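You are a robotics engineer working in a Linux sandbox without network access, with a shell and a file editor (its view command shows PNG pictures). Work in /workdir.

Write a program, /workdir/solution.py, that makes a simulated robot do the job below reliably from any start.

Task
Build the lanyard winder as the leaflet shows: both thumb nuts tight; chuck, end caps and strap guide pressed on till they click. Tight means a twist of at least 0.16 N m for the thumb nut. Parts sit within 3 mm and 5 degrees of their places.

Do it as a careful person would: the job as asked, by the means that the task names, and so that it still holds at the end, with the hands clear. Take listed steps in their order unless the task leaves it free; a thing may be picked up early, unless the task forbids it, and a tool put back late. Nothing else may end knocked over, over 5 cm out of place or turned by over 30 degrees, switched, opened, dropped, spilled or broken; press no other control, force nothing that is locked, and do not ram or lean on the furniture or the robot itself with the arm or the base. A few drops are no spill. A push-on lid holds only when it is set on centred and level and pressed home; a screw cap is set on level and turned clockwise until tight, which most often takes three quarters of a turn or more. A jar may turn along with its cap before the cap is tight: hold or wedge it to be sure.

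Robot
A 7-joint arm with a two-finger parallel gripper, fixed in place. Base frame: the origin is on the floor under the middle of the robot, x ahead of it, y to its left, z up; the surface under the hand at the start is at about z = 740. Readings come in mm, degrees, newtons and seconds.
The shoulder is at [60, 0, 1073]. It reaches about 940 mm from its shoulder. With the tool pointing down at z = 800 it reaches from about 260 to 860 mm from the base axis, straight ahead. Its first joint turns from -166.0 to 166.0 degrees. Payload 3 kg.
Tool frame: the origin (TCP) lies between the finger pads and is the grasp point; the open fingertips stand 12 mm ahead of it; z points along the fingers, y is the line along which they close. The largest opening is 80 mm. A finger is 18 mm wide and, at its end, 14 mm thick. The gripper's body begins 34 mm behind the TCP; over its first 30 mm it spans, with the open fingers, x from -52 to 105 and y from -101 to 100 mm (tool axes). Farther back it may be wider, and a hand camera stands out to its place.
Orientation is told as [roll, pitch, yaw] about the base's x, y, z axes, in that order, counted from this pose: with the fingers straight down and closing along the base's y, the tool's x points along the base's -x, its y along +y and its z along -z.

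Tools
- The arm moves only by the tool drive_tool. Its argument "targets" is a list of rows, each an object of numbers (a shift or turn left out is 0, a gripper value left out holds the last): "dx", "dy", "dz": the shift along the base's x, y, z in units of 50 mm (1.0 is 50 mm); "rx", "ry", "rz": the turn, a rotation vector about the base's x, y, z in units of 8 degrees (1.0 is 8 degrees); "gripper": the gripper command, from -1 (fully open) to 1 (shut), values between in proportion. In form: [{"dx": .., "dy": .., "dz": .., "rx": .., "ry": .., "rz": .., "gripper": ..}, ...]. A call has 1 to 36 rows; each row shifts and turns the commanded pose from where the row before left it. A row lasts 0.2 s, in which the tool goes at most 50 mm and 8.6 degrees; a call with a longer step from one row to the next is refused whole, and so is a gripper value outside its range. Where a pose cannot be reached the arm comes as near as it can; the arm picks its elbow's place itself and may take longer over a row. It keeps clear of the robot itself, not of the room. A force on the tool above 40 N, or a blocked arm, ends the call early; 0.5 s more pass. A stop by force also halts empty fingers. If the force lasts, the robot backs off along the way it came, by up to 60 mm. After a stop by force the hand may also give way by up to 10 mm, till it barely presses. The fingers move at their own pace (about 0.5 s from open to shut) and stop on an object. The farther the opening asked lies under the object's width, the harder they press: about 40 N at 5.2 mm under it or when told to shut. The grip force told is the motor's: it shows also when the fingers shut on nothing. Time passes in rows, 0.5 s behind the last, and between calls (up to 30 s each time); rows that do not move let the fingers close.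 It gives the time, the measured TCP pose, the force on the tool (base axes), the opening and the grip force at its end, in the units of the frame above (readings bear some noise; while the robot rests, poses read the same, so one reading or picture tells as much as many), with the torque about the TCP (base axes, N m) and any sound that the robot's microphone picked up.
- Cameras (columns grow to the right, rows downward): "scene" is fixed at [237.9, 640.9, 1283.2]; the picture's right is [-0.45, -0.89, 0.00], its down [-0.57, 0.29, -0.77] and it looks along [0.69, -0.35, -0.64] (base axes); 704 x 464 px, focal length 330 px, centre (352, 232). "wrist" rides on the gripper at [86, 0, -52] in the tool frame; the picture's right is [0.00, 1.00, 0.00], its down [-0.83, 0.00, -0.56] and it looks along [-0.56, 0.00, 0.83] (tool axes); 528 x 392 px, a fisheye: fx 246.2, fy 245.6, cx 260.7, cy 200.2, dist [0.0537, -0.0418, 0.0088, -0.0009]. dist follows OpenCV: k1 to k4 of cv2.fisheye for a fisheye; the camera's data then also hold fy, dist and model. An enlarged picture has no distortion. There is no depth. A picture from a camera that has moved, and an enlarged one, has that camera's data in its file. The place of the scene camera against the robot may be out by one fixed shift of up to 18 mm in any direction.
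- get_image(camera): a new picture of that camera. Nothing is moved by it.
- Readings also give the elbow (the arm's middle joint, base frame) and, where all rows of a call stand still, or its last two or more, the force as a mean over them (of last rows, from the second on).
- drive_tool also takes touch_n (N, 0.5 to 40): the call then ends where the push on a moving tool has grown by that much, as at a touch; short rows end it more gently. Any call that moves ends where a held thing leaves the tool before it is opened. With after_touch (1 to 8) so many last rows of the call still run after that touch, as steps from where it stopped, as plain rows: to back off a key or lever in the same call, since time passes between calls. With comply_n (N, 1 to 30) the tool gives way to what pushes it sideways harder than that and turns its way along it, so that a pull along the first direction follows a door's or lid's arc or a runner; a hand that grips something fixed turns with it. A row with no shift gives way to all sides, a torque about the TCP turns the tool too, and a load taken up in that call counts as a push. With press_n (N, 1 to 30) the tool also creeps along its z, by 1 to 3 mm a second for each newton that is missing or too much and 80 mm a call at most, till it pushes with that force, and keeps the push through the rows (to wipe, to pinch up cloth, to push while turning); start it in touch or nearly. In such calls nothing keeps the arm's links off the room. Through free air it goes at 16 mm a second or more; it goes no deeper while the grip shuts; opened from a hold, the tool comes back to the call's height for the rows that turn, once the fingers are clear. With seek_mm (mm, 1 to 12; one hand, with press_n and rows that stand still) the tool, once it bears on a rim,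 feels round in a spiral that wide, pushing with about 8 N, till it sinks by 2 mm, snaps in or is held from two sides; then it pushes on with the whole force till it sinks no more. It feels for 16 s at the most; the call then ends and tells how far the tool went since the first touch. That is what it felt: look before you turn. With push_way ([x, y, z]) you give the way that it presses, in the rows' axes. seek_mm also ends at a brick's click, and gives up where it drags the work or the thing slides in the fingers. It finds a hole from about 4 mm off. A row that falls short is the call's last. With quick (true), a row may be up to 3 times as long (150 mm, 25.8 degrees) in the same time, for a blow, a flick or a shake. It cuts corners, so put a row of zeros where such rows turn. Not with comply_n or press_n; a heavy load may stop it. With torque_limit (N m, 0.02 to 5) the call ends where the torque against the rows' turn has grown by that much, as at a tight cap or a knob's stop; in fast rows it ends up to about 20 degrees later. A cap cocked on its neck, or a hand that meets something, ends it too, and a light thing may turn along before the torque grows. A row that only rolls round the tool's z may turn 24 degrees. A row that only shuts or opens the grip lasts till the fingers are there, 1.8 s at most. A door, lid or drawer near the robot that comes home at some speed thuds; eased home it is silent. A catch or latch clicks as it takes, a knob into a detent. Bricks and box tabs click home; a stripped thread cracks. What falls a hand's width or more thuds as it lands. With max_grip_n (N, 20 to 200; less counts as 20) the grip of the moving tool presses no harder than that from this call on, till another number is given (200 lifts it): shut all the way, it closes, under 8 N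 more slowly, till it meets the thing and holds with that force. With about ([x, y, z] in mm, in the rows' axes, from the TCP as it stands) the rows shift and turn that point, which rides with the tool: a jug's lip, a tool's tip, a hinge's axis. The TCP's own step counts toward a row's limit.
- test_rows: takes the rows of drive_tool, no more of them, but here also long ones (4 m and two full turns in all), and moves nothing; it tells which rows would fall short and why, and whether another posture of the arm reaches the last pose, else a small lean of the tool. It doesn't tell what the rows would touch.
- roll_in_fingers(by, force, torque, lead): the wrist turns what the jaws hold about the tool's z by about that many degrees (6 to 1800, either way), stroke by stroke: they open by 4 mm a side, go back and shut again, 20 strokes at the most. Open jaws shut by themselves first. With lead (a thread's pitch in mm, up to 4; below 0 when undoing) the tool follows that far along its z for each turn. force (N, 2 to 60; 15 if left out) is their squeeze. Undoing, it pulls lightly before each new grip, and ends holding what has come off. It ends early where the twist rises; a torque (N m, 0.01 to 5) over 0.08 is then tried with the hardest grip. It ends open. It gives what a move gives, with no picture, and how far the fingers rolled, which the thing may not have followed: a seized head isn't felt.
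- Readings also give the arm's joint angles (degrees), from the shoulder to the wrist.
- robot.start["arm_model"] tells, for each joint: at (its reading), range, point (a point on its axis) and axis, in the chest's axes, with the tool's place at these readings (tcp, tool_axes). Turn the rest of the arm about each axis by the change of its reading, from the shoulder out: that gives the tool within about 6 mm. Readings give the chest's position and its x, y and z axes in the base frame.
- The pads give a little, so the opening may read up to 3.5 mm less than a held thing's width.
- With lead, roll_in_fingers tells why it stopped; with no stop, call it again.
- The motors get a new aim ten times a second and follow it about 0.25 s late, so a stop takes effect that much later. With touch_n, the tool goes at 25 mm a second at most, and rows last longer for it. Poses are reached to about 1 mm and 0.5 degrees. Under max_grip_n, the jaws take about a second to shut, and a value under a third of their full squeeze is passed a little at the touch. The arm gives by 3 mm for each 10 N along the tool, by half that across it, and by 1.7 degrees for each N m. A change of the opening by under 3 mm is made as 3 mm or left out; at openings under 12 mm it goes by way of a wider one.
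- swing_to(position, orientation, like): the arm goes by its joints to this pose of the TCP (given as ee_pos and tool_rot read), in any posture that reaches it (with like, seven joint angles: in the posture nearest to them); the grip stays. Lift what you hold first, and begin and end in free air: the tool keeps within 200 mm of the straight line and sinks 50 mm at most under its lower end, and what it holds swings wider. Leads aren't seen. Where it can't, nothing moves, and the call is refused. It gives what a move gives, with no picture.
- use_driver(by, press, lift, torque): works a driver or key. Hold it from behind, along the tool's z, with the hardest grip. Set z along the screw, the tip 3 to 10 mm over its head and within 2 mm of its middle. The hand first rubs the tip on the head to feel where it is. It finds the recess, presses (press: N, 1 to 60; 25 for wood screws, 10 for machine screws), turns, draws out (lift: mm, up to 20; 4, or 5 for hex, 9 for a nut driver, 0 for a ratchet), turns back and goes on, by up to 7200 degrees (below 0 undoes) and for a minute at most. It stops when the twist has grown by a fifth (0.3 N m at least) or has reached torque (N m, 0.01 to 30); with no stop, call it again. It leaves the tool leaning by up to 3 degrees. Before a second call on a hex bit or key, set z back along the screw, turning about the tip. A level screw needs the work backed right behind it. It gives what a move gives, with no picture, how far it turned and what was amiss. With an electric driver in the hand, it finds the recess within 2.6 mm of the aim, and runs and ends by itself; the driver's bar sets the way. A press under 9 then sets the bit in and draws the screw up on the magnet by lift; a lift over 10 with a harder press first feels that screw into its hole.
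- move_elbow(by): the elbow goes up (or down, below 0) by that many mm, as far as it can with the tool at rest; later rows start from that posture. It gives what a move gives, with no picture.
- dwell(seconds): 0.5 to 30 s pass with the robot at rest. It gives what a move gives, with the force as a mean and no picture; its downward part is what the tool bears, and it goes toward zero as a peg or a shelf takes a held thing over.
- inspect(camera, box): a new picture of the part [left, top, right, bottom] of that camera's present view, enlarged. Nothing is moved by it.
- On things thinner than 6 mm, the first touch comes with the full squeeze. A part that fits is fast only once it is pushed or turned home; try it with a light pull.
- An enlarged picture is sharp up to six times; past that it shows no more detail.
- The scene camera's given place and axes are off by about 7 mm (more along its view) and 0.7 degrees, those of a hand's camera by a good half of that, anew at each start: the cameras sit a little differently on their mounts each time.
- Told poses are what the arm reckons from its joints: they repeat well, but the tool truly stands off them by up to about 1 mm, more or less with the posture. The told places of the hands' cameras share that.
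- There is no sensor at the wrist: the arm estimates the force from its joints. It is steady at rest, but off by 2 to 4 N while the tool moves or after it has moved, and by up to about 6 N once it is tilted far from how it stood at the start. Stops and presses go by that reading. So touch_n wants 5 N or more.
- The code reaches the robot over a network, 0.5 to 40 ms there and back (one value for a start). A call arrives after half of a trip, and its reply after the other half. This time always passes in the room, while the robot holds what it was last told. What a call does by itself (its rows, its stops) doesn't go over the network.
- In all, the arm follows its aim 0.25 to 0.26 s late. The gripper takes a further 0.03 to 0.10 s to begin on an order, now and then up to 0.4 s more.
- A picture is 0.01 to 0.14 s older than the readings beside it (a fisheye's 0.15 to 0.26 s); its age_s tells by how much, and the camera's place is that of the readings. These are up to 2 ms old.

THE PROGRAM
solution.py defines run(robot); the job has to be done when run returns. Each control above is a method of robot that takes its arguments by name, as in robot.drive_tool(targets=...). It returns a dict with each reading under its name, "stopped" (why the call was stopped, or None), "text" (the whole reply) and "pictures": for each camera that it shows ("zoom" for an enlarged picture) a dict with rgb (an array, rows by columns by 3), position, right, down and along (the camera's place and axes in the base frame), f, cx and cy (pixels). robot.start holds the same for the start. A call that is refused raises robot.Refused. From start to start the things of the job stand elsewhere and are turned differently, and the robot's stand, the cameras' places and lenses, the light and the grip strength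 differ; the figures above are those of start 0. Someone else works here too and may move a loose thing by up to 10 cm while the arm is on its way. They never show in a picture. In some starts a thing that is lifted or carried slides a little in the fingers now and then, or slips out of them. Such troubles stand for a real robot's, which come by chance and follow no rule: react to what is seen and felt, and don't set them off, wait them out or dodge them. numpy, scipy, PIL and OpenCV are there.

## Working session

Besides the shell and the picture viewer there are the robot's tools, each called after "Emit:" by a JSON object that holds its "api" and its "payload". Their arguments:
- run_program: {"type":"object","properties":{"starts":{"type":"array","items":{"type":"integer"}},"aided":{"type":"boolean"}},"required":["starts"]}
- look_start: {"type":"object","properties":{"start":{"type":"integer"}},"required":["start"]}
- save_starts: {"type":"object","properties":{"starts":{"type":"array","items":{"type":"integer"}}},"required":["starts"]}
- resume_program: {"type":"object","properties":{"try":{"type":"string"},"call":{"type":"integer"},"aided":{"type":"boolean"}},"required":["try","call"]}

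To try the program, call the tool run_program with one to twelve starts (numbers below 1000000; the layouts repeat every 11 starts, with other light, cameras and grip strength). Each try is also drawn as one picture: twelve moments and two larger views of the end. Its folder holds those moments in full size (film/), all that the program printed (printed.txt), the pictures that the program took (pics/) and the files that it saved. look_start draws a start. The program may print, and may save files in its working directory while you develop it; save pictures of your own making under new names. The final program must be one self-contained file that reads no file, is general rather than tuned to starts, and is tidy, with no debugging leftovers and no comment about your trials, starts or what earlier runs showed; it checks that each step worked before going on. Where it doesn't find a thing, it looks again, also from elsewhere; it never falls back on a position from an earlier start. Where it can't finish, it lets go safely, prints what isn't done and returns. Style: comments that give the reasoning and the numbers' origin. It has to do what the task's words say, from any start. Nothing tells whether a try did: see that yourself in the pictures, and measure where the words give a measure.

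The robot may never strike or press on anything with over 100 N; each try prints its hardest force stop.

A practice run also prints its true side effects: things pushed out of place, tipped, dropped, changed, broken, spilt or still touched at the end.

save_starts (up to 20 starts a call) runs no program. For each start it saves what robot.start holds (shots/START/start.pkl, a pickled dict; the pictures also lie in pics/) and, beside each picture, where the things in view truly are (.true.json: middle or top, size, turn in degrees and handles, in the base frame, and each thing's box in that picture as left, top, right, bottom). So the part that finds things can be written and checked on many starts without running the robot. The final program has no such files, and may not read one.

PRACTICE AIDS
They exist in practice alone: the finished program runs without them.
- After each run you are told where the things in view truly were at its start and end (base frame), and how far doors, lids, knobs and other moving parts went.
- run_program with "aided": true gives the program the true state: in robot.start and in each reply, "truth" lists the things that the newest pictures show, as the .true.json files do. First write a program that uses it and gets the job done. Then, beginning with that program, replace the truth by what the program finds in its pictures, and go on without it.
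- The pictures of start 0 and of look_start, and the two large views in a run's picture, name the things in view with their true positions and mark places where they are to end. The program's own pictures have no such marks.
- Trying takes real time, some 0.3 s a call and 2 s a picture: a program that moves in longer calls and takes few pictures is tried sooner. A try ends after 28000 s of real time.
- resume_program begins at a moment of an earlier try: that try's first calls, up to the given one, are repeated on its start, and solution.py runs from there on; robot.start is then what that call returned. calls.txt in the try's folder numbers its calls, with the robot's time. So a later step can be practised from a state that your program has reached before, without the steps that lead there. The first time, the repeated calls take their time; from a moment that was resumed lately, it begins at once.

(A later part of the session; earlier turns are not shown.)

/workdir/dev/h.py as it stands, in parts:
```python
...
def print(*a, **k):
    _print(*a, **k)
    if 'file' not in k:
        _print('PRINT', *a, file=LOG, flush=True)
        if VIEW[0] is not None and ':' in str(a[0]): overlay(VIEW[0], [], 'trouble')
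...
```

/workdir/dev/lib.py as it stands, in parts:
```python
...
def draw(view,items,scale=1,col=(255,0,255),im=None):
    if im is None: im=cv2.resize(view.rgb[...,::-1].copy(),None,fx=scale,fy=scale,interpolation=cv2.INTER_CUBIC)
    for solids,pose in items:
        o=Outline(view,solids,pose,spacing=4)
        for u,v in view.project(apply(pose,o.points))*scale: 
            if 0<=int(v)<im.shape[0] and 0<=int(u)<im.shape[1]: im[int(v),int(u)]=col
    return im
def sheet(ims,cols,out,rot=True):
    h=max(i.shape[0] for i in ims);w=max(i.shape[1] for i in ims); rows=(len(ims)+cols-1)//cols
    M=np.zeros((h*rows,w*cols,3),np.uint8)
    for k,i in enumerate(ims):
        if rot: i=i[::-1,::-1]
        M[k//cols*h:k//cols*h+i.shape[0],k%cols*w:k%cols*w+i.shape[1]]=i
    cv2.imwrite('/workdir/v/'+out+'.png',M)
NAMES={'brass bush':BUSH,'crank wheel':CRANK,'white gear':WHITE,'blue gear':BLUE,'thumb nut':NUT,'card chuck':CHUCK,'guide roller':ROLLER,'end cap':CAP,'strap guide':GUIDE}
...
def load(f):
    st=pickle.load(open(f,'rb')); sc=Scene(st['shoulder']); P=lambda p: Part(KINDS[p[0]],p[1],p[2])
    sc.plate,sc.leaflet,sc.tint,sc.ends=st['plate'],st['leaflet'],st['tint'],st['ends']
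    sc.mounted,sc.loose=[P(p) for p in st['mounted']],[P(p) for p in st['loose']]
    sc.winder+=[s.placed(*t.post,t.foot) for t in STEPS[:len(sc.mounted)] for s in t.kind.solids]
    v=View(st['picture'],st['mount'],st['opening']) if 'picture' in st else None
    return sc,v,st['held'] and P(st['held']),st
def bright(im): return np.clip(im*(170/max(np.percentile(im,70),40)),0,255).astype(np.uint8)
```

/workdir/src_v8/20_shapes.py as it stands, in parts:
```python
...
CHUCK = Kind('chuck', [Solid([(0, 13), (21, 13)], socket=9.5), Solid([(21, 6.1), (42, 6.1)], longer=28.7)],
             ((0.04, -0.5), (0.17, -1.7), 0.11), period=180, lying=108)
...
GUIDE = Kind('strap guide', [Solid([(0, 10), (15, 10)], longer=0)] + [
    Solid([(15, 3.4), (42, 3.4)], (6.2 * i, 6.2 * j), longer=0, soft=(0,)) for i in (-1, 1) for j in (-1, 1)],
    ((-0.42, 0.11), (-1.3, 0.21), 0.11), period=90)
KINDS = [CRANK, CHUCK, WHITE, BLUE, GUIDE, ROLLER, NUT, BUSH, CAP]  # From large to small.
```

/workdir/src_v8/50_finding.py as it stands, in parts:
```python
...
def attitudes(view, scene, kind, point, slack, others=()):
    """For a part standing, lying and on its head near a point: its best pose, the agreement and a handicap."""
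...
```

View /workdir/v/a.png

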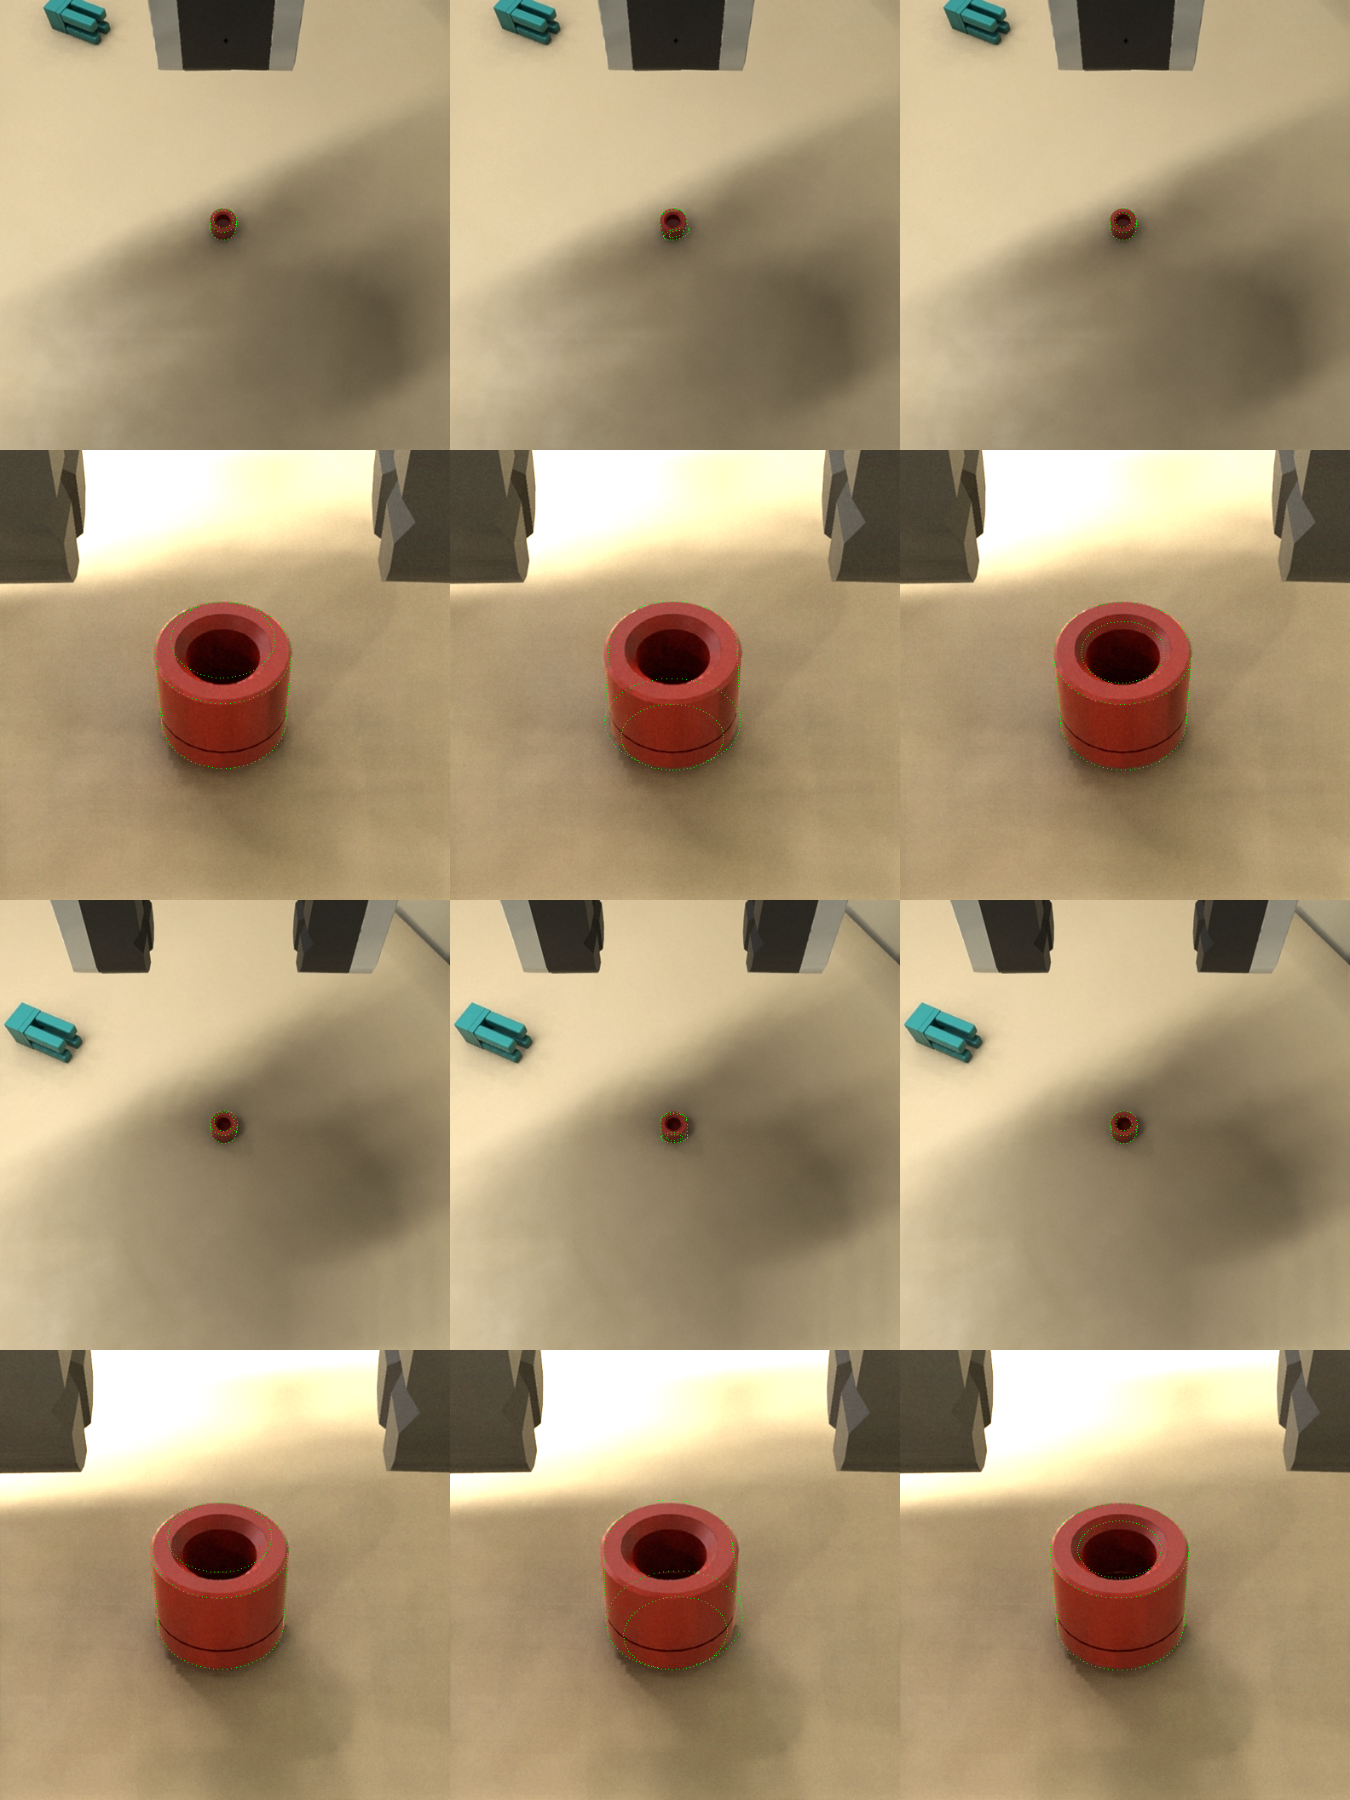

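```bash
cd /workdir
cat > dev/t41.py <<'E'
exec(open('/workdir/dev/lib.py').read())
import re,os
out=[]
for lf in sorted(glob.glob('runs/*/log.txt')):
    d=os.path.dirname(lf); cur=None
    for l in open(lf):
        m=re.match(r'pick (end cap|thumb nut) \[(.*?)\]',l)
        if m: cur=(m[1],np.array(m[2].split(),float)); continue
        m=re.match(r'  #(\d+) inspect',l)
        if m and cur:
            f='%s/v%03d_z.pkl'%(d,int(m[1]))
            if os.path.exists(f): out.append((f,*cur))
            cur=None
        if l.startswith(('picked','PRINT')): cur=None
print(len(out)); 
from multiprocessing import Pool
def one(o):
    f,name,pt=o
    try: sc,v,_,st=load(f)
    except Exception as e: return None
    k=NAMES[name]
    return f,name,pt,[(p,e) for p,e,h in attitudes(v,sc,k,pt,6)]
R=[r for r in Pool(os.cpu_count()).map(one,out) if r]
pickle.dump(R,open('dev/closeups.pkl','wb'))
for name in ('end cap','thumb nut'):
    E=np.array([[a[1] for a in r[3]] for r in R if r[1]==name]); print(name,len(E))
    print(np.sort(E[:,0]-E[:,2]))
E
nproc; time python dev/t41.py; cat src/70_plans.py
```

```text
2
216
end cap 122
[-0.05 -0.04 -0.03 -0.03 -0.03 -0.03 -0.03 -0.02 -0.02 -0.    0.    0.    0.02  0.03  0.03  0.05  0.07  0.09  0.1   0.1   0.12  0.17  0.17  0.17  0.18  0.18
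  0.19  0.19  0.19  0.19  0.2   0.2   0.2   0.2   0.2   0.2   0.2   0.2   0.21  0.21  0.21  0.21  0.21  0.21  0.21  0.21  0.21  0.21  0.21  0.21  0.21  0.21
  0.21  0.22  0.22  0.22  0.22  0.22  0.22  0.22  0.22  0.22  0.22  0.22  0.22  0.22  0.22  0.22  0.22  0.22  0.22  0.22  0.22  0.22  0.22  0.23  0.23  0.23
  0.23  0.23  0.23  0.24  0.24  0.24  0.24  0.24  0.24  0.24  0.24  0.25  0.25  0.25  0.25  0.25  0.25  0.25  0.25  0.26  0.26  0.26  0.26  0.26  0.26  0.27
  0.27  0.27  0.27  0.27  0.27  0.27  0.27  0.28  0.28  0.31  0.31  0.32  0.33  0.34  0.38  0.4   0.45  0.5 ]
thumb nut 94
[-0.06 -0.03  0.02  0.04  0.05  0.06  0.24  0.31  0.32  0.33  0.33  0.35  0.35  0.36  0.36  0.37  0.37  0.38  0.39  0.39  0.39  0.41  0.41  0.41  0.43  0.43
  0.43  0.43  0.44  0.44  0.44  0.44  0.45  0.45  0.45  0.45  0.45  0.46  0.46  0.46  0.47  0.47  0.47  0.47  0.47  0.47  0.47  0.48  0.48  0.48  0.49  0.49
  0.49  0.49  0.49  0.49  0.5   0.5   0.5   0.5   0.51  0.51  0.51  0.51  0.52  0.52  0.52  0.52  0.52  0.53  0.53  0.54  0.54  0.54  0.54  0.55  0.55  0.55
  0.55  0.56  0.56  0.56  0.56  0.56  0.57  0.57  0.57  0.57  0.57  0.58  0.58  0.59  0.6   0.61]


# ---------------------------------------------------------------- planning

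# Where an upright part is held, as (the TCP's height over its foot, its width there). The fingertips,
# 12.2 mm ahead, stay just above the table, a gear's disc, the roller's lower flange or the chuck's
# shoulder. Bush and strap guide are held high, so that the palm clears the posts and the end caps.
HOLDS = {BUSH: (16.0, 22), CRANK: (24.0, 25.8), WHITE: (24.0, 25.8), BLUE: (24.0, 25.8), NUT: (17.0, 29.5),
         CHUCK: (34.5, 12.5), ROLLER: (17.5, 22), CAP: (15.0, 16), GUIDE: (30.0, 20)}
# Where a part that is not upright is held, as (a height on its axis, its width there), and how far
# from upright it may be let go: under two thirds of the angle at which it would tip.
SIDE_HOLDS = {BUSH: (5.5, 22, 40), WHITE: (5, 53, 45), BLUE: (5, 47, 40), NUT: (9, 29.5, 34), CHUCK: (33, 70, 13),
              ROLLER: (14, 22, 28), CAP: (8, 16, 30), GUIDE: (24, 20, 10)}
LEAST_GAP = 2.5  # Poses are reached to 1 mm, and things are found to about as much.
PUSH_FITS = (CHUCK, CAP, GUIDE)
# A thumb nut sinks by 1.5 mm a turn. It is tightened to half as much again as the 0.16 N m asked for,
# which is still under the 0.3 N m at which the pads of a weak grip slip on it.
LEAD, TWIST, STROKE = 1.5, 0.24, 110


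class Step:
    """A part to fit: on which post, the height of that post's top, and that of the part's foot once home."""

    def __init__(self, kind, where, post, entry, foot):
        self.kind, self.post, self.entry, self.foot, self.rise = kind, post, entry, foot, entry - foot
        self.name = f'{kind.name} on {where}'


# The leaflet's steps in their order. Heights are over the table.
STEPS = (
    [Step(BUSH, f'gear post {k + 1}', GEAR_POSTS[k], entry, 14) for k, entry in enumerate((62, 62, 49))]
    + [Step(kind, f'gear post {k + 1}', GEAR_POSTS[k], entry, 25)
       for k, (kind, entry) in enumerate(((CRANK, 62), (WHITE, 62), (BLUE, 49)))]
    + [Step(NUT, f'gear post {k + 1}', GEAR_POSTS[k], 62, 50.3) for k in (0, 1)]
    + [Step(CHUCK, 'the blue gear', GEAR_POSTS[2], 57, 49)]
    + [Step(ROLLER, f'roller post {k + 1}', post, 110, 72) for k, post in enumerate(ROLLER_POSTS)]
    + [Step(CAP, f'roller post {k + 1}', post, 110, 101) for k, post in enumerate(ROLLER_POSTS)]
    + [Step(GUIDE, 'the square post', GUIDE_POST, 70, 60)])


class Grasp:
    """A way to take a part: the tool's pose, the part's width there and the opening to come in with.

    If the part is only to be set down elsewhere, `drop` is its pose as it is let go and `rest` its pose
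    after that, `lack` degrees further on.
    """

    def __init__(self, tool, width, opening):
        self.tool, self.width, self.opening = tool, width, opening
        self.drop = self.rest = None
        self.cost = self.lack = 0.0


def clear_of(tool, floor, opening):
    """The tool's pose, raised as far as the fingertips need to stay 1.5 mm over a floor."""
    lowest = tool[2, 3] + tool[2, 2] * 12.2 - abs(tool[2, 0]) * 9 - abs(tool[2, 1]) * (opening / 2 + 14.5)
    return raised(tool, max(0.0, floor + 1.5 - lowest))


def boxes_round(kind, pose):
    """Boxes in the tool's frame round a held part, in slices, since it may stand aslant of the fingers."""
    points = apply(pose, kind.cloud)
    slices = [points[abs(points[:, 0] - x) < 11] for x in np.arange(points[:, 0].min() + 8, points[:, 0].max() + 8, 16)]
    return np.array([np.c_[part.min(0), part.max(0)] for part in slices if len(part)])


def gripped(part, tool):
    """A part's pose in the tool's frame once the jaws have shut and so have squared it."""
    pose = inverse(tool) @ part.pose
    if part.upright or tilt_of(part.pose) > 160:
        return turn(*np.degrees(np.cross(pose[:3, 2], unit(pose[:3, 2] * [1, 0, 1])))) @ pose
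    return pose


def hover_over(part, grasp):
    """The pose over a grasp from which the part is looked at: the fingertips are 12 mm above it."""
    return clear_of(grasp.tool, part.top + 12, grasp.opening)


def seat_yaws(scene, step):
    """The turns against the plate in which a part may sit: as the leaflet shows, and gears in mesh."""
    kind = step.kind
    if not kind.period:
        return np.arange(0, 360, 10.0)
    first = 0.0
    if kind in (WHITE, BLUE):
        # The gears stand in a row along x: where the last one has a tooth, this one needs a gap.
        last = next(part for part in reversed(scene.mounted) if part.kind.teeth)
        teeth = heading((inverse(scene.plate) @ last.pose)[:, 0]) * last.kind.teeth.count
        first = 180 + (180 - wrap(teeth)) / kind.teeth.count
    return first + np.arange(round(360 / kind.period)) * kind.period


def cramp(gap):
    """What a narrow gap counts against a plan; 14 mm are plenty."""
    return 2 * (14 - np.minimum(gap, 14))


def best_seat(scene, step, in_hand, opening):
    """The seat that suits hand and arm best for a part held at `in_hand`, and its cost; None if there is none."""
    seats = np.array([scene.plate @ shift(*step.post, step.foot) @ turn(z=yaw) for yaw in seat_yaws(scene, step)])
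    tools = seats @ inverse(in_hand)
    boxes = hand_boxes(opening, HOLDS[step.kind][1])
    boxes[:2, 2, 1] -= 8  # The fingertips are meant to end close over the plate, the gears or a roller.
    gaps = np.minimum(*(scene.clearance(raised(tools, rise), boxes, step.post)
                        for rise in (0, step.rise + 14)))
    costs = np.where(gaps < LEAST_GAP, np.inf, cramp(gaps) + Posture(tools, scene.shoulder).strain)
    return (seats[costs.argmin()] if costs.min() < np.inf else None), costs.min()


def best_turn(scene, step, tool, boxes, sweep=0):
    """The tool's pose turned about the post to where it has most room while it sweeps clockwise; or None."""
    tools = np.array([moved_to(turn(z=-yaw) @ tool, tool[:3, 3]) for yaw in range(0, 360, 10)])
    gaps = scene.clearance(tools, boxes, step.post)
    costs = np.where(gaps < LEAST_GAP, np.inf, cramp(gaps) + Posture(tools, scene.shoulder).strain)
    costs = np.mean([np.roll(costs, -k) for k in range(sweep // 10 + 1)], 0)
    return tools[costs.argmin()] if costs.min() < np.inf else None


def roomy(scene, part, grasps):
    """Those of a part's grasps that leave room all the way down and haven't failed; the easiest come first."""
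    for failed in scene.shunned:
        grasps = [grasp for grasp in grasps if np.linalg.norm(np.r_[difference(grasp.tool, failed)]) > 14]
    handicaps = {grasp: grasp.cost for grasp in grasps}
    for share in (0, 0.5, 1):
        if not grasps:
            return []
        tools = np.array([raised(grasp.tool, share * (hover_over(part, grasp) - grasp.tool)[2, 3]) for grasp in grasps])
        gaps, sizes = np.zeros(len(grasps)), np.array([(grasp.opening, grasp.width) for grasp in grasps])
        for opening, width in np.unique(sizes, axis=0):
            alike = np.all(sizes == (opening, width), 1)
            # The crank's handle counts as an obstacle, so jaws that are to close on it are checked while open.
            boxes = hand_boxes(opening, None if part.kind is CRANK else width)
            gaps[alike] = scene.clearance(tools[alike], boxes, part)
        for grasp, gap, strain in zip(grasps, gaps, Posture(tools, scene.shoulder).strain):
            grasp.cost = max(grasp.cost, handicaps[grasp] + cramp(gap) + strain + 0.3 * (180 - tilt_of(grasp.tool)))
        grasps = [grasp for grasp, gap in zip(grasps, gaps) if gap >= LEAST_GAP]
    return sorted(grasps, key=lambda grasp: grasp.cost)


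def grasps_of(part, leans, rolls=(0,), play=14, pitch=10, anyhow=False):
    """The ways to close on a part: leaning and rolled by these angles, with this play between the jaws.

    Round parts are tried every `pitch` degrees. A lying part is taken across and the crank wheel by its hub;
    `anyhow` also allows the one to be taken end on and the other by its handle.
    """
    kind, grasps = part.kind, []
    yaws = np.arange(0, 360, pitch if kind.teeth or not kind.period else kind.period)
    height, width = (HOLDS if part.upright else SIDE_HOLDS)[kind][:2]
    if part.upright:
        holds = [((0, 0, height), width, yaws + 90 * (kind is CHUCK))]
        holds += [(HANDLE.at + (0, 0, 41), 12.4, yaws)] * (anyhow and kind is CRANK)
    elif tilt_of(part.pose) > 160:
        holds = [((0, 0, height), width, yaws + heading(part.pose[:, 0]))]
    else:
        yaws = heading(part.pose[:, 2]) + np.array([0, 180])
        length = np.ptp(apply(part.pose, kind.hull) @ unit(part.pose[:3, 2] * [1, 1, 0]))
        holds = [((0, 0, height), width, yaws)] + [(kind.middle, length, yaws + 90)] * anyhow
    for point, width, yaws in holds:
        # The roller's jaws have to pass its upper flange.
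        opening = min(width + play + 5 * (kind is ROLLER), 80)
        for yaw, lean, roll in itertools.product(yaws, leans, rolls):
            if part.upright:
                # The hand follows any slant of the part, and its fingertips keep their height for any lean.
                tool = raised(tool_pose(point, yaw, lean), 12.2 * (math.cos(math.radians(lean)) - 1)) @ turn(x=roll)
                tool = part.pose @ clear_of(tool, 10 * bool(kind.teeth), opening)
            else:
                tool = tool_pose(apply(part.pose, point), yaw, lean) @ turn(x=roll)
            grasps.append(Grasp(clear_of(tool, part.bottom + 1.2, opening), width, opening))
            grasps[-1].cost = 60 * abs(tool[2, 1])
    return grasps


def plan_to_fit(scene, part, step):
    """A grasp from above with which the part can go on to its post, or None."""
    best = None
    for grasp in roomy(scene, part, grasps_of(part, (0, -5, 5, -10, 10)))[:40] if part.upright else []:
        if best and (grasp.cost + 4 >= best.cost or not part.kind.period):
            break
        grasp.cost += best_seat(scene, step, gripped(part, grasp.tool), grasp.opening - 6)[1]
        if grasp.cost < (best.cost if best else np.inf):
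            best = grasp
    return best


def rate_places(scene, part, places):
    """The room that a part would have at each place, and a cost that also counts the reach and the way there."""
    points = scene.obstacles(part)[0]
    # Tall things and walls are in the way of the hand's body too, which is far wider than the fingers.
    tall = points[:, 2] > scene.table + 52
    room = (cdist(places[:, :2], points[:, :2]) - 60 * tall).min(1)
    room = np.minimum(room, scene.within_ends(places) - 100) - part.kind.radius
    # From 780 mm on, the hand has to lean outward to get there.
    reach = np.linalg.norm((places - scene.shoulder)[:, :2], axis=1)
    return room, (abs(reach - 560) / 4 + np.maximum(reach - 780, 0) - np.minimum(room, 110)
                  + np.linalg.norm(places - part.middle, axis=1) / 25)


def free_places(scene, part):
    """Places on the table with room for the hand all round, within easy reach; the best come first."""
    places = apply(scene.plate, [(x, y, 0) for x in range(-480, 481, 30) for y in range(-320, 61, 30)])
    room, cost = rate_places(scene, part, places)
    chosen = []
    for k in np.argsort(cost):
        if room[k] > 20 and len(chosen) < 5 and all(np.linalg.norm(places[k] - other) > 70 for other in chosen):
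            chosen.append(places[k])
    return chosen


def grounded(part, spin):
    """The part's pose once it is turned by `spin` and set on a floor at the origin."""
    pose = spin @ shift(*-part.middle) @ part.pose
    return raised(pose, -apply(pose, part.kind.hull)[:, 2].min())


def swung(part, tool, angle):
    """The same for a turn about the jaws' closing line."""
    return grounded(part, turn(*tool[:3, 1] * angle))


def settled(part):
    """The same for the least turn that brings the part into an attitude in which it can rest."""
    tilt = tilt_of(part.pose)
    rest = min(part.kind.tilts, key=lambda other: abs(other - tilt))
    return grounded(part, turn(*unit(np.cross([0, 0, 1], part.pose[:3, 2])) * (rest - tilt)))


def turn_overs(part):
    """Grasps with which the hand can bring a part upright, or from its head on to its side."""
    kind, tilt, grasps = part.kind, tilt_of(part.pose), []
    most = SIDE_HOLDS[kind][2]
    for grasp in grasps_of(part, np.arange(-54, 55, 3)):
        if tilt > 160:
            angles = [180 - kind.lying, kind.lying - 180]
        else:
            angles = [math.copysign(tilt, np.cross(part.pose[:3, 2], [0, 0, 1]) @ grasp.tool[:3, 1])]
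        for angle, lack in itertools.product(angles, (0, most / 2, most)):
            drop = swung(part, grasp.tool, angle - math.copysign(lack, angle))
            release = clear_of(drop @ inverse(part.pose) @ grasp.tool, 0, 0)
            if apply(release, HAND_CORNERS)[..., 2].min() > LEAST_GAP:
                option = Grasp(part.pose @ inverse(drop) @ release, grasp.width, grasp.opening)
                option.drop, option.rest, option.lack = drop, swung(part, grasp.tool, angle), lack
                grasps.append(option)
                break
    return grasps


def plan_to_set_down(scene, part, grasps, goes_on):
    """The first of these grasps with which the part can be set down so that it `goes_on`, or None."""
    places = free_places(scene, part)
    for grasp, place in itertools.product(grasps[:8], places):
        frames = np.array([shift(*place) @ turn(z=yaw) for yaw in range(0, 360, 15)])
        tools = frames @ grasp.drop @ inverse(gripped(part, grasp.tool))
        gaps = np.minimum(*(scene.clearance(raised(tools, rise), hand_boxes(grasp.opening, grasp.width), part)
                            for rise in (0, 60)))
        for k in np.argsort(Posture(tools, scene.shoulder).strain + cramp(gaps))[:12]:
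            if gaps[k] >= LEAST_GAP and goes_on(frames[k] @ grasp.rest):
                grasp.drop, grasp.rest = frames[k] @ grasp.drop, frames[k] @ grasp.rest
                return grasp
    return None


def plan(scene, part, step, depth=2):
    """The next grasp of a part on its way to its post: to fit it, to turn it over, or to bring it nearer."""
    def goes_on(pose):
        before = part.pose, part.askew
        part.put(pose)
        further = plan(scene, part, step, 0 if part.upright else 1)
        part.put(*before)
        return further is not None

    grasp = None if part.askew else plan_to_fit(scene, part, step)
    if grasp is None and depth > 0 and not part.upright:
        options = sorted(roomy(scene, part, turn_overs(part)), key=lambda option: option.cost + 0.5 * option.lack)
        grasp = plan_to_set_down(scene, part, options, goes_on)
    # In a tight spot the jaws come in narrower and may be rolled a little; the part then rolls with them.
    for fineness in ({}, {'rolls': (0, -6, 6) if part.upright else (0,), 'play': 9, 'pitch': 6}):
        if grasp is None and depth > 1:
            options = roomy(scene, part, grasps_of(part, np.arange(-45, 46, 5), anyhow=True, **fineness))[:8]
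            for option in options:
                option.drop = option.rest = settled(part)
            grasp = plan_to_set_down(scene, part, options, goes_on)
    return grasp


def touches_on(points, opening, yaws, leans, rolls):
    """Ways to set a fingertip on one of some points; the first point and a level hand are preferred."""
    touches = []
    for point, yaw, lean, roll in itertools.product(points, yaws, leans, rolls):
        tool = tool_pose(point, yaw, lean) @ turn(x=roll)
        # The lowest edge or corner of the fingertips, each 18 x 14 mm, is what touches.
        corner = np.sign(tool[2, :2].round(2)) * (9, 14 + opening / 2)
        touches.append(Grasp(tool @ shift(*corner, -12.2), opening, opening))
        touches[-1].cost = 3 * math.dist(point, points[0]) + abs(roll)
    return touches


def plan_to_drag(scene, part):
    """For a part that no grasp gets at: a pose with a fingertip on its top, and a shift toward room; or None."""
    cloud = apply(part.pose, part.kind.cloud)
    top = part.middle.copy() if part.upright else apply(part.pose, (0, 0, SIDE_HOLDS[part.kind][0]))
    top[2] = cloud[np.linalg.norm((cloud - top)[:, :2], axis=1) < 15, 2].max()
    inward = unit((scene.shoulder - top) * [1, 1, 0])
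    points = [top, top + min(part.kind.radius / 3, 10) * inward]
    if part.kind is CRANK:
        # At the end of the arm's reach, the near rim of its disc may be all that can be touched.
        points += [apply(part.pose, (0, 0, 10)) + apply(turn(z=side), 49 * inward) for side in (0, -30, 30)]
    shut = touches_on(points, 0, range(0, 360, 12), range(-48, 49, 12), (0, -12, 12, -24, 24))
    # Leant far out and turned aside, the wide open hand gets some 20 mm farther with one finger than the shut one.
    spread = touches_on(points, 80, heading(inward) + np.arange(-48, 49, 4), (44, 48, 52, 56), (-4, 4, -12, 12))
    touches = (roomy(scene, part, shut) or roomy(scene, part, spread))[:40]
    shifts = np.array([turn(z=way)[:3, 0] * length for way in range(0, 360, 15) for length in (35, 70)])
    others = scene.obstacles(part)[0]
    others = others[(others[:, 2] > part.bottom + 2) & (np.linalg.norm(others - top, axis=1) < 170)]
    others = np.vstack([others, scene.shoulder])

    def gap(step):
        return min(cdist(cloud + step, others).min(), 7)

    for step in shifts[np.argsort(rate_places(scene, part, scene.surface_under(top) + shifts)[1])]:
        way = np.linspace(0, step, 8)[1:]
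        if min(map(gap, way)) > gap(0) - 1:
            for touch in touches:
                if scene.clearance([shift(*x) @ touch.tool for x in way], hand_boxes(0), part).min() >= LEAST_GAP:
                    return touch, step
    return None


def route(scene, start, goal, boxes):
    """Legs from one pose to another as (end, row length in mm), as low and direct as leaves room; or None."""
    hub = apply(scene.plate, (0, -60, 0))
    ends = np.minimum(scene.clearance([start, goal], boxes, passing=True), 15)
    ends[ends == -99] = 0
    tried = {}

    def pace(first, last):
        """The row length for a leg, or 0: 15 mm of room are asked for, except over and near an end that has less."""
        key = np.round([first, last], 2).tobytes()
        if key not in tried:
            poses = np.array(glide(first, last, scene.shoulder, 16))
            gaps = scene.clearance(poses, boxes, passing=True)
            away = np.array([np.linalg.norm((poses - end)[:, :2, 3], axis=1) for end in (start, goal)])
            at_ends = np.maximum(0.8 * ends - 1, ends - 2.5)
            wanted = np.minimum(15, (at_ends[:, None] + 0.03 * np.maximum(away - 50, 0)).min(0))
            # However tight an end is, only a way straight up or down may graze anything.
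            if not np.allclose(raised(first, (last - first)[2, 3]), last, atol=0.01):
                wanted = np.maximum(wanted, LEAST_GAP)
            # An awkward posture at the start must not keep the arm from leaving it.
            leaving = (gaps == -99) & (np.linalg.norm((poses - start)[:, :3, 3], axis=1) < 60)
            tried[key] = 0 if np.any((gaps < wanted) & ~leaving) else float(np.clip(4 + 2 * gaps.min(), 12, 45))
        return tried[key]

    def way_out(pose, height, share, climb):
        """Up by `climb` at most, or back along the fingers, then up to `height`, drawn in by a share and righted."""
        first = raised(pose, np.clip(scene.table + height - pose[2, 3], 0, climb)) if climb else pose @ shift(z=-130)
        tilt, yaw = tilt_and_yaw(pose, scene.shoulder)
        point = first[:3, 3] + share * (hub - first[:3, 3])
        point[2] = max(scene.table + height, first[2, 3])
        return [first, shift(*point) @ turn(*tilt * max(0, 1 - 2 * share)) @ turn(z=yaw) @ DOWN]

    def detour(way):
        return way[0] + sum(200 * share - climb / 10 for share, climb in way[1:])

    # The heights range from just over the loose parts to over the leaflet.
    exits = [(0, 400), (0.15, 400), (0.5, 400), (0.15, 15), (0.5, 15), (0, 0), (0.5, 0)]
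    for height, out, back in sorted(itertools.product((95, 130, 165, 225, 315), exits, exits), key=detour):
        stops = [start]
        for pose in (*way_out(start, height, *out), *way_out(goal, height, *back)[::-1], goal):
            if not np.allclose(pose, stops[-1], atol=0.01):
                stops.append(pose)
        legs = list(zip(stops, stops[1:]))
        # The legs at the ends are shared by many ways, so they are tried first.
        if all(pace(*leg) for leg in legs[:2] + legs[::-1]):
            return [(last, pace(first, last)) for first, last in legs]
    return None


def aimed_at(point, distance, yaw, lean):
    """The tool's pose at which the camera looks at a point from this far."""
    pose = tool_pose((0, 0, 0), yaw, lean)
    return moved_to(pose, point - apply(pose @ TOLD_MOUNT, (0, 0, distance)))


def viewpoints(scene, point, distance, boxes, variant=0):
    """Poses with room to spare from which the camera sees a point past the leaflet; `variant` varies the side."""
    bearing = heading(point - scene.shoulder) + (0, 40, -40)[variant % 3]
    leaflet = apply(scene.leaflet, LEAFLET_CLOUD)
    for farther, lean, yaw in itertools.product((1, 1.3, 1.6), (10, -8, -25), (0, 30, -30, 60, -60)):
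        pose = aimed_at(point, farther * distance, bearing + yaw, lean)
        eye = (pose @ TOLD_MOUNT)[:3, 3]
        if scene.clearance([pose], boxes)[0] > 20 and cdist(np.linspace(point, eye, 20)[2:], leaflet).min() > 22:
            yield pose
real	1m9.038s
user	2m13.347s
sys	0m0.354s
```

```bash
cd /workdir && cat > dev/t42.py <<'E'
exec(open('/workdir/dev/lib.py').read())
R=pickle.load(open('dev/closeups.pkl','rb')); ims=[]
for f,name,pt,A in R:
    E=np.array([a[1] for a in A])
    if E[0]-max(E[1:])<0.15:
        sc,v,_,st=load(f); k=NAMES[name]; b=np.argmax(E-[0,.08,.08])
        im=cv2.resize(bright(draw(v,[(k.solids,A[b][0])],col=(0,255,0))),(300,300))[::-1,::-1].copy()
        cv2.putText(im,f[5:8]+f.split('start')[1][:-6],(3,15),0,.5,(255,0,0),1); cv2.putText(im,str(E)+' '+str(b),(3,290),0,.55,(255,255,255),2); ims.append(im)
sheet(ims,6,'a',rot=False)
E
python dev/t42.py
```

```text
(no output)
```

View /workdir/v/a.png

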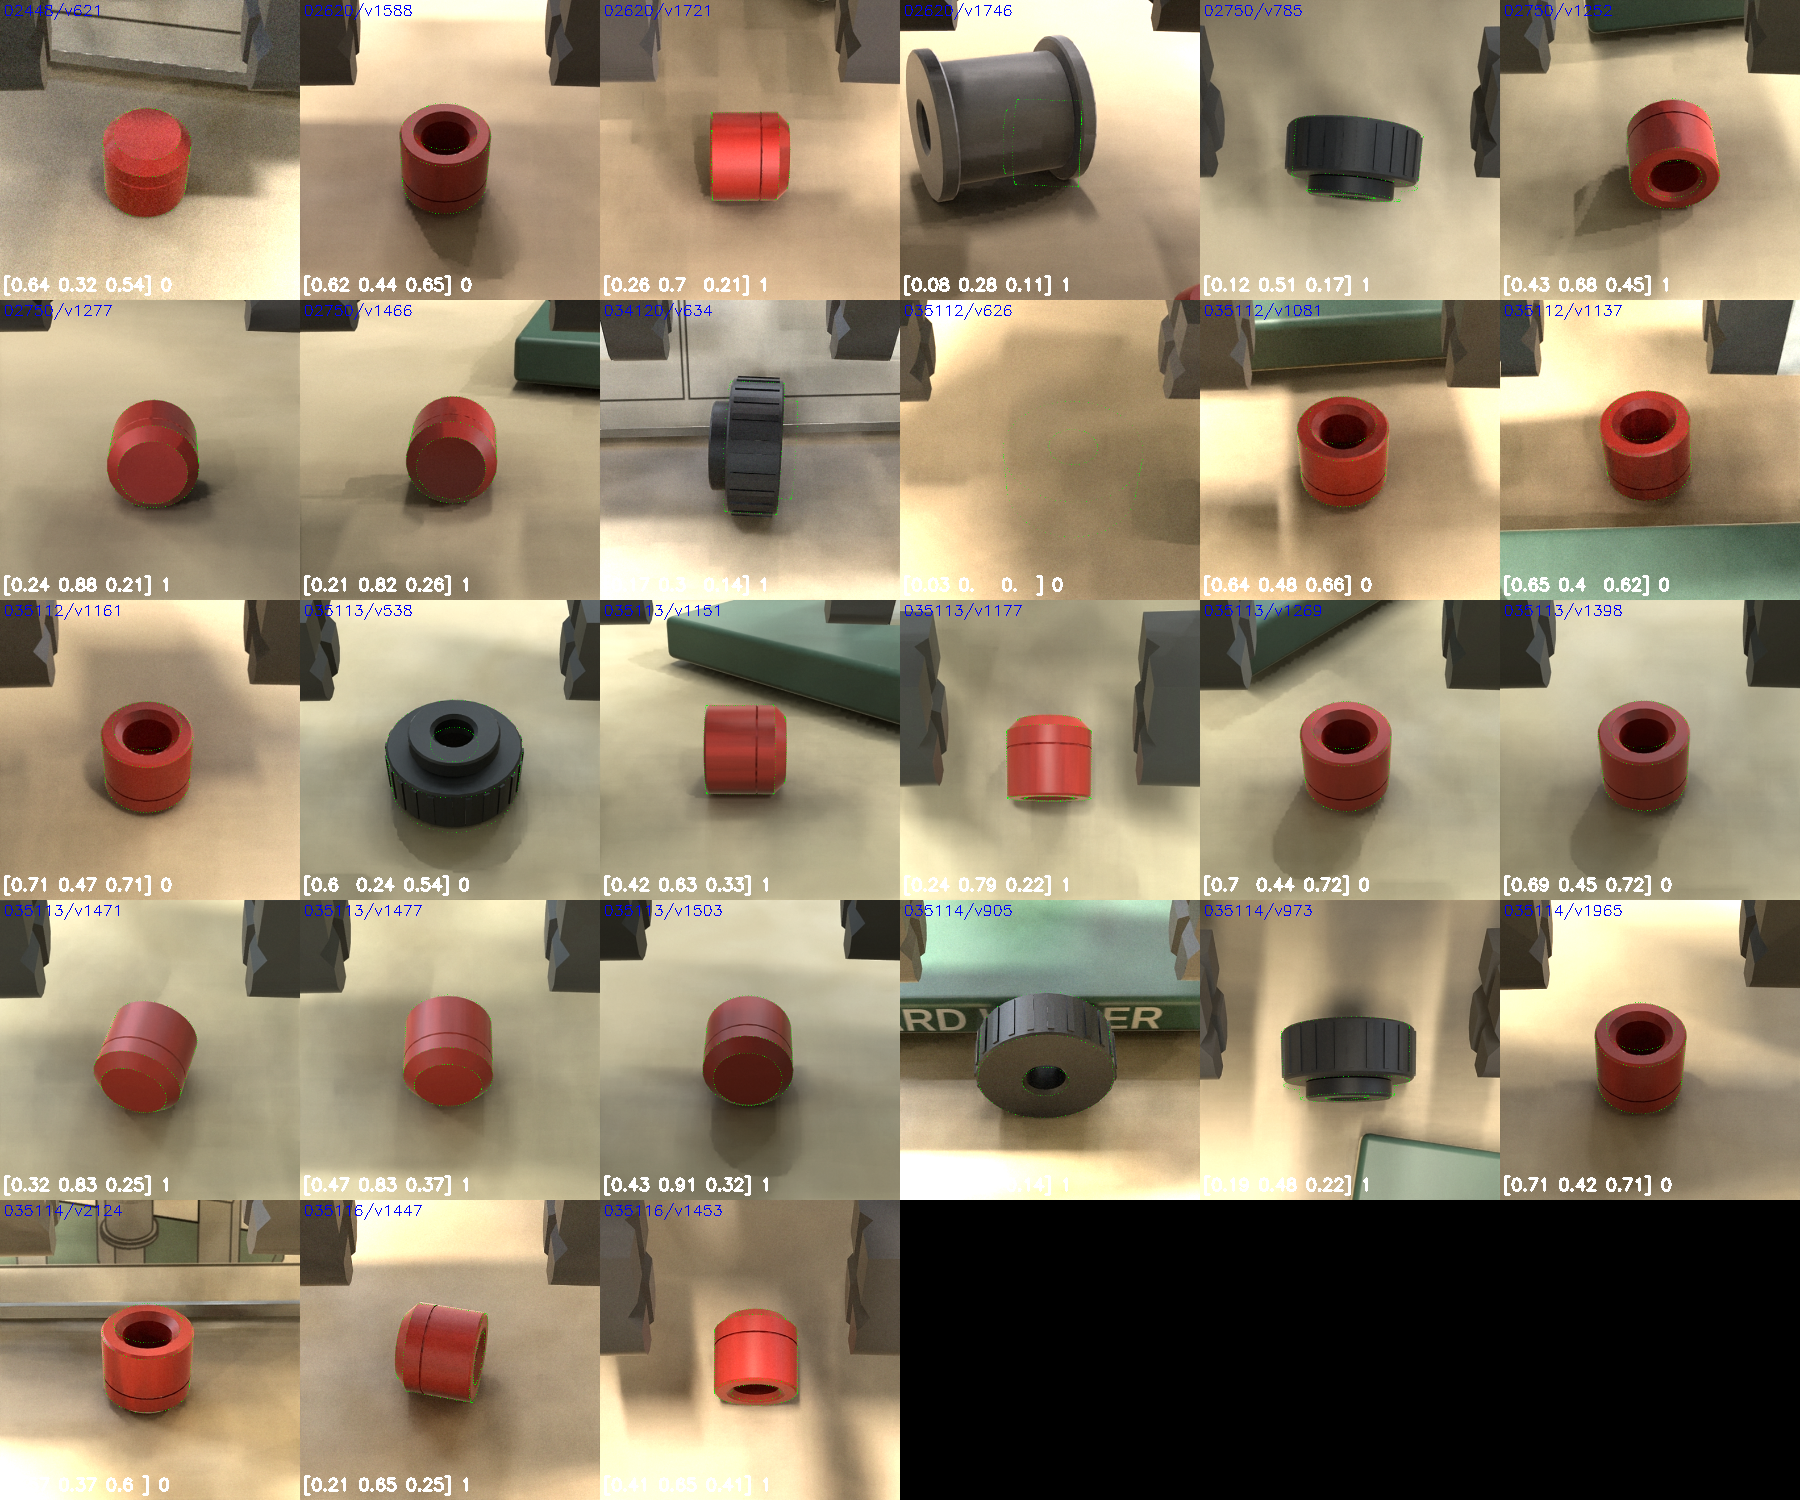

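```bash
cd /workdir
sed -e "s/(end cap|thumb nut)/(brass bush|crank wheel|white gear|blue gear|chuck|roller|strap guide)/" -e "s/k=NAMES\[name\]/k=[k for k in KINDS if k.name==name][0]/" -e "s/closeups.pkl/closeups2.pkl/" -e "s#runs/\*/log.txt#runs/0[23][2-8]*/log.txt#" -e '/^for name in/,$d' dev/t41.py > dev/t43.py; time python dev/t43.py
cat > dev/t44.py <<'E'
exec(open('/workdir/dev/lib.py').read())
R=pickle.load(open('dev/closeups2.pkl','rb')); ims=[]
for f,name,pt,A in sorted(R,key=lambda r:r[1]):
    E=np.array([a[1] for a in A]); k=[k for k in KINDS if k.name==name][0]; u=int(k in (CHUCK,GUIDE))
    if E[u]<0.45 or (len(E)>1 and E[u]-np.delete(E,u).max()<0.15):
        sc,v,_,st=load(f); b=np.argmax(E-.08*(np.arange(len(E))!=u))
        im=cv2.resize(bright(draw(v,[(k.shapes,A[b][0])],col=(0,255,0))),(240,240),interpolation=cv2.INTER_AREA)[::-1,::-1].copy()
        cv2.putText(im,name[:5]+f[5:8]+f.split('start')[1][:-6],(3,15),0,.45,(255,0,0),1); cv2.putText(im,str(E)+' '+str(b),(3,232),0,.5,(0,0,255),2); ims.append(im)
print(len(ims)); sheet(ims,8,'a',rot=False)
E
python dev/t44.py
```

```text
468
Still running in the background as job /tmp/bash_jobs.1000/d65716fff6f0 (pid 7602).
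```

View /workdir/v/a.png

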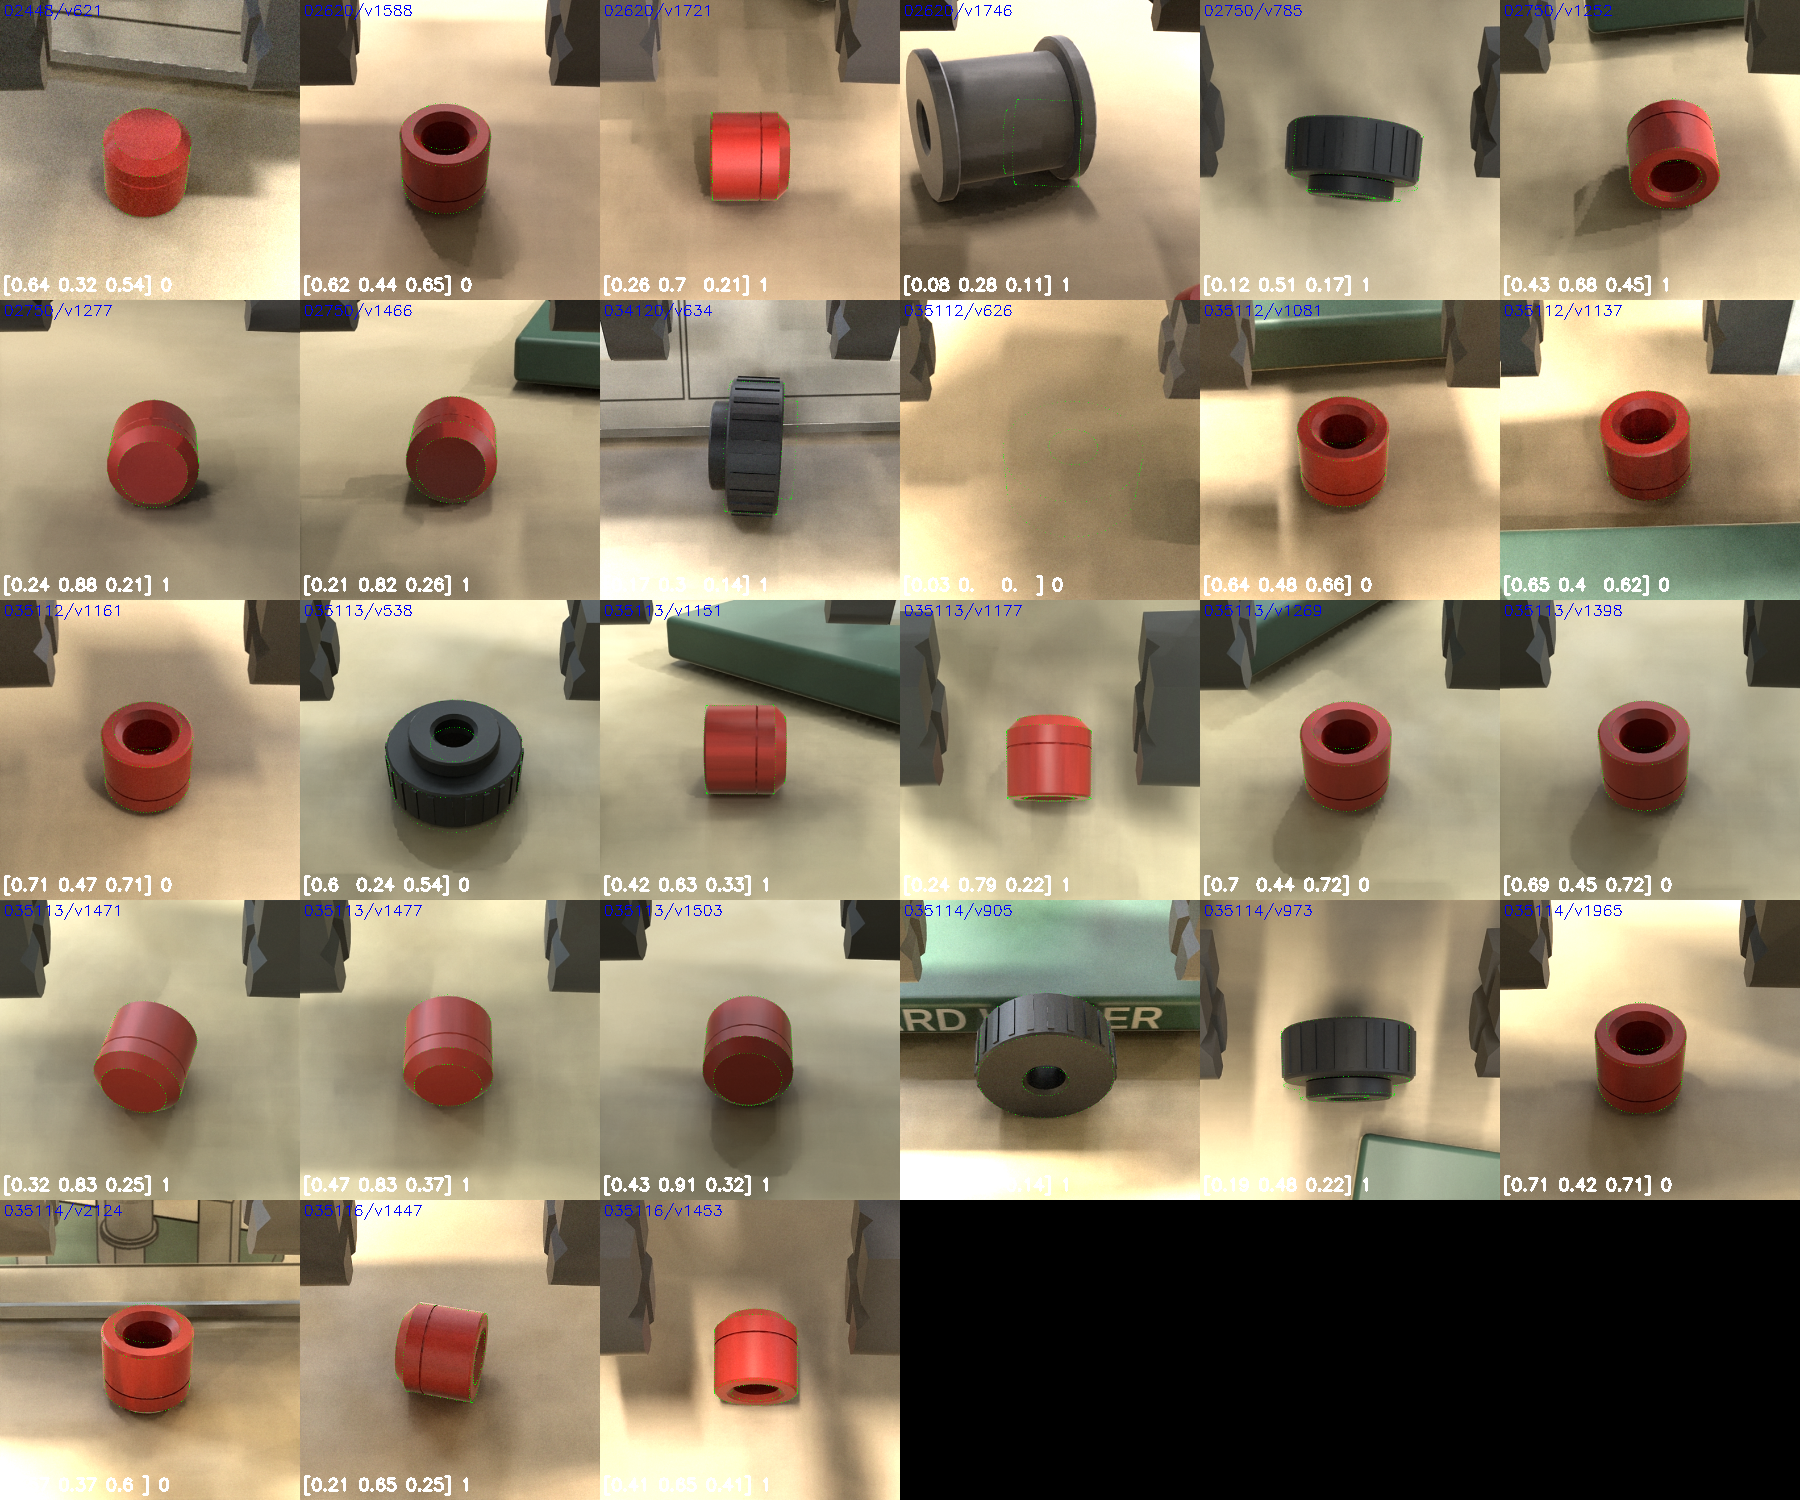

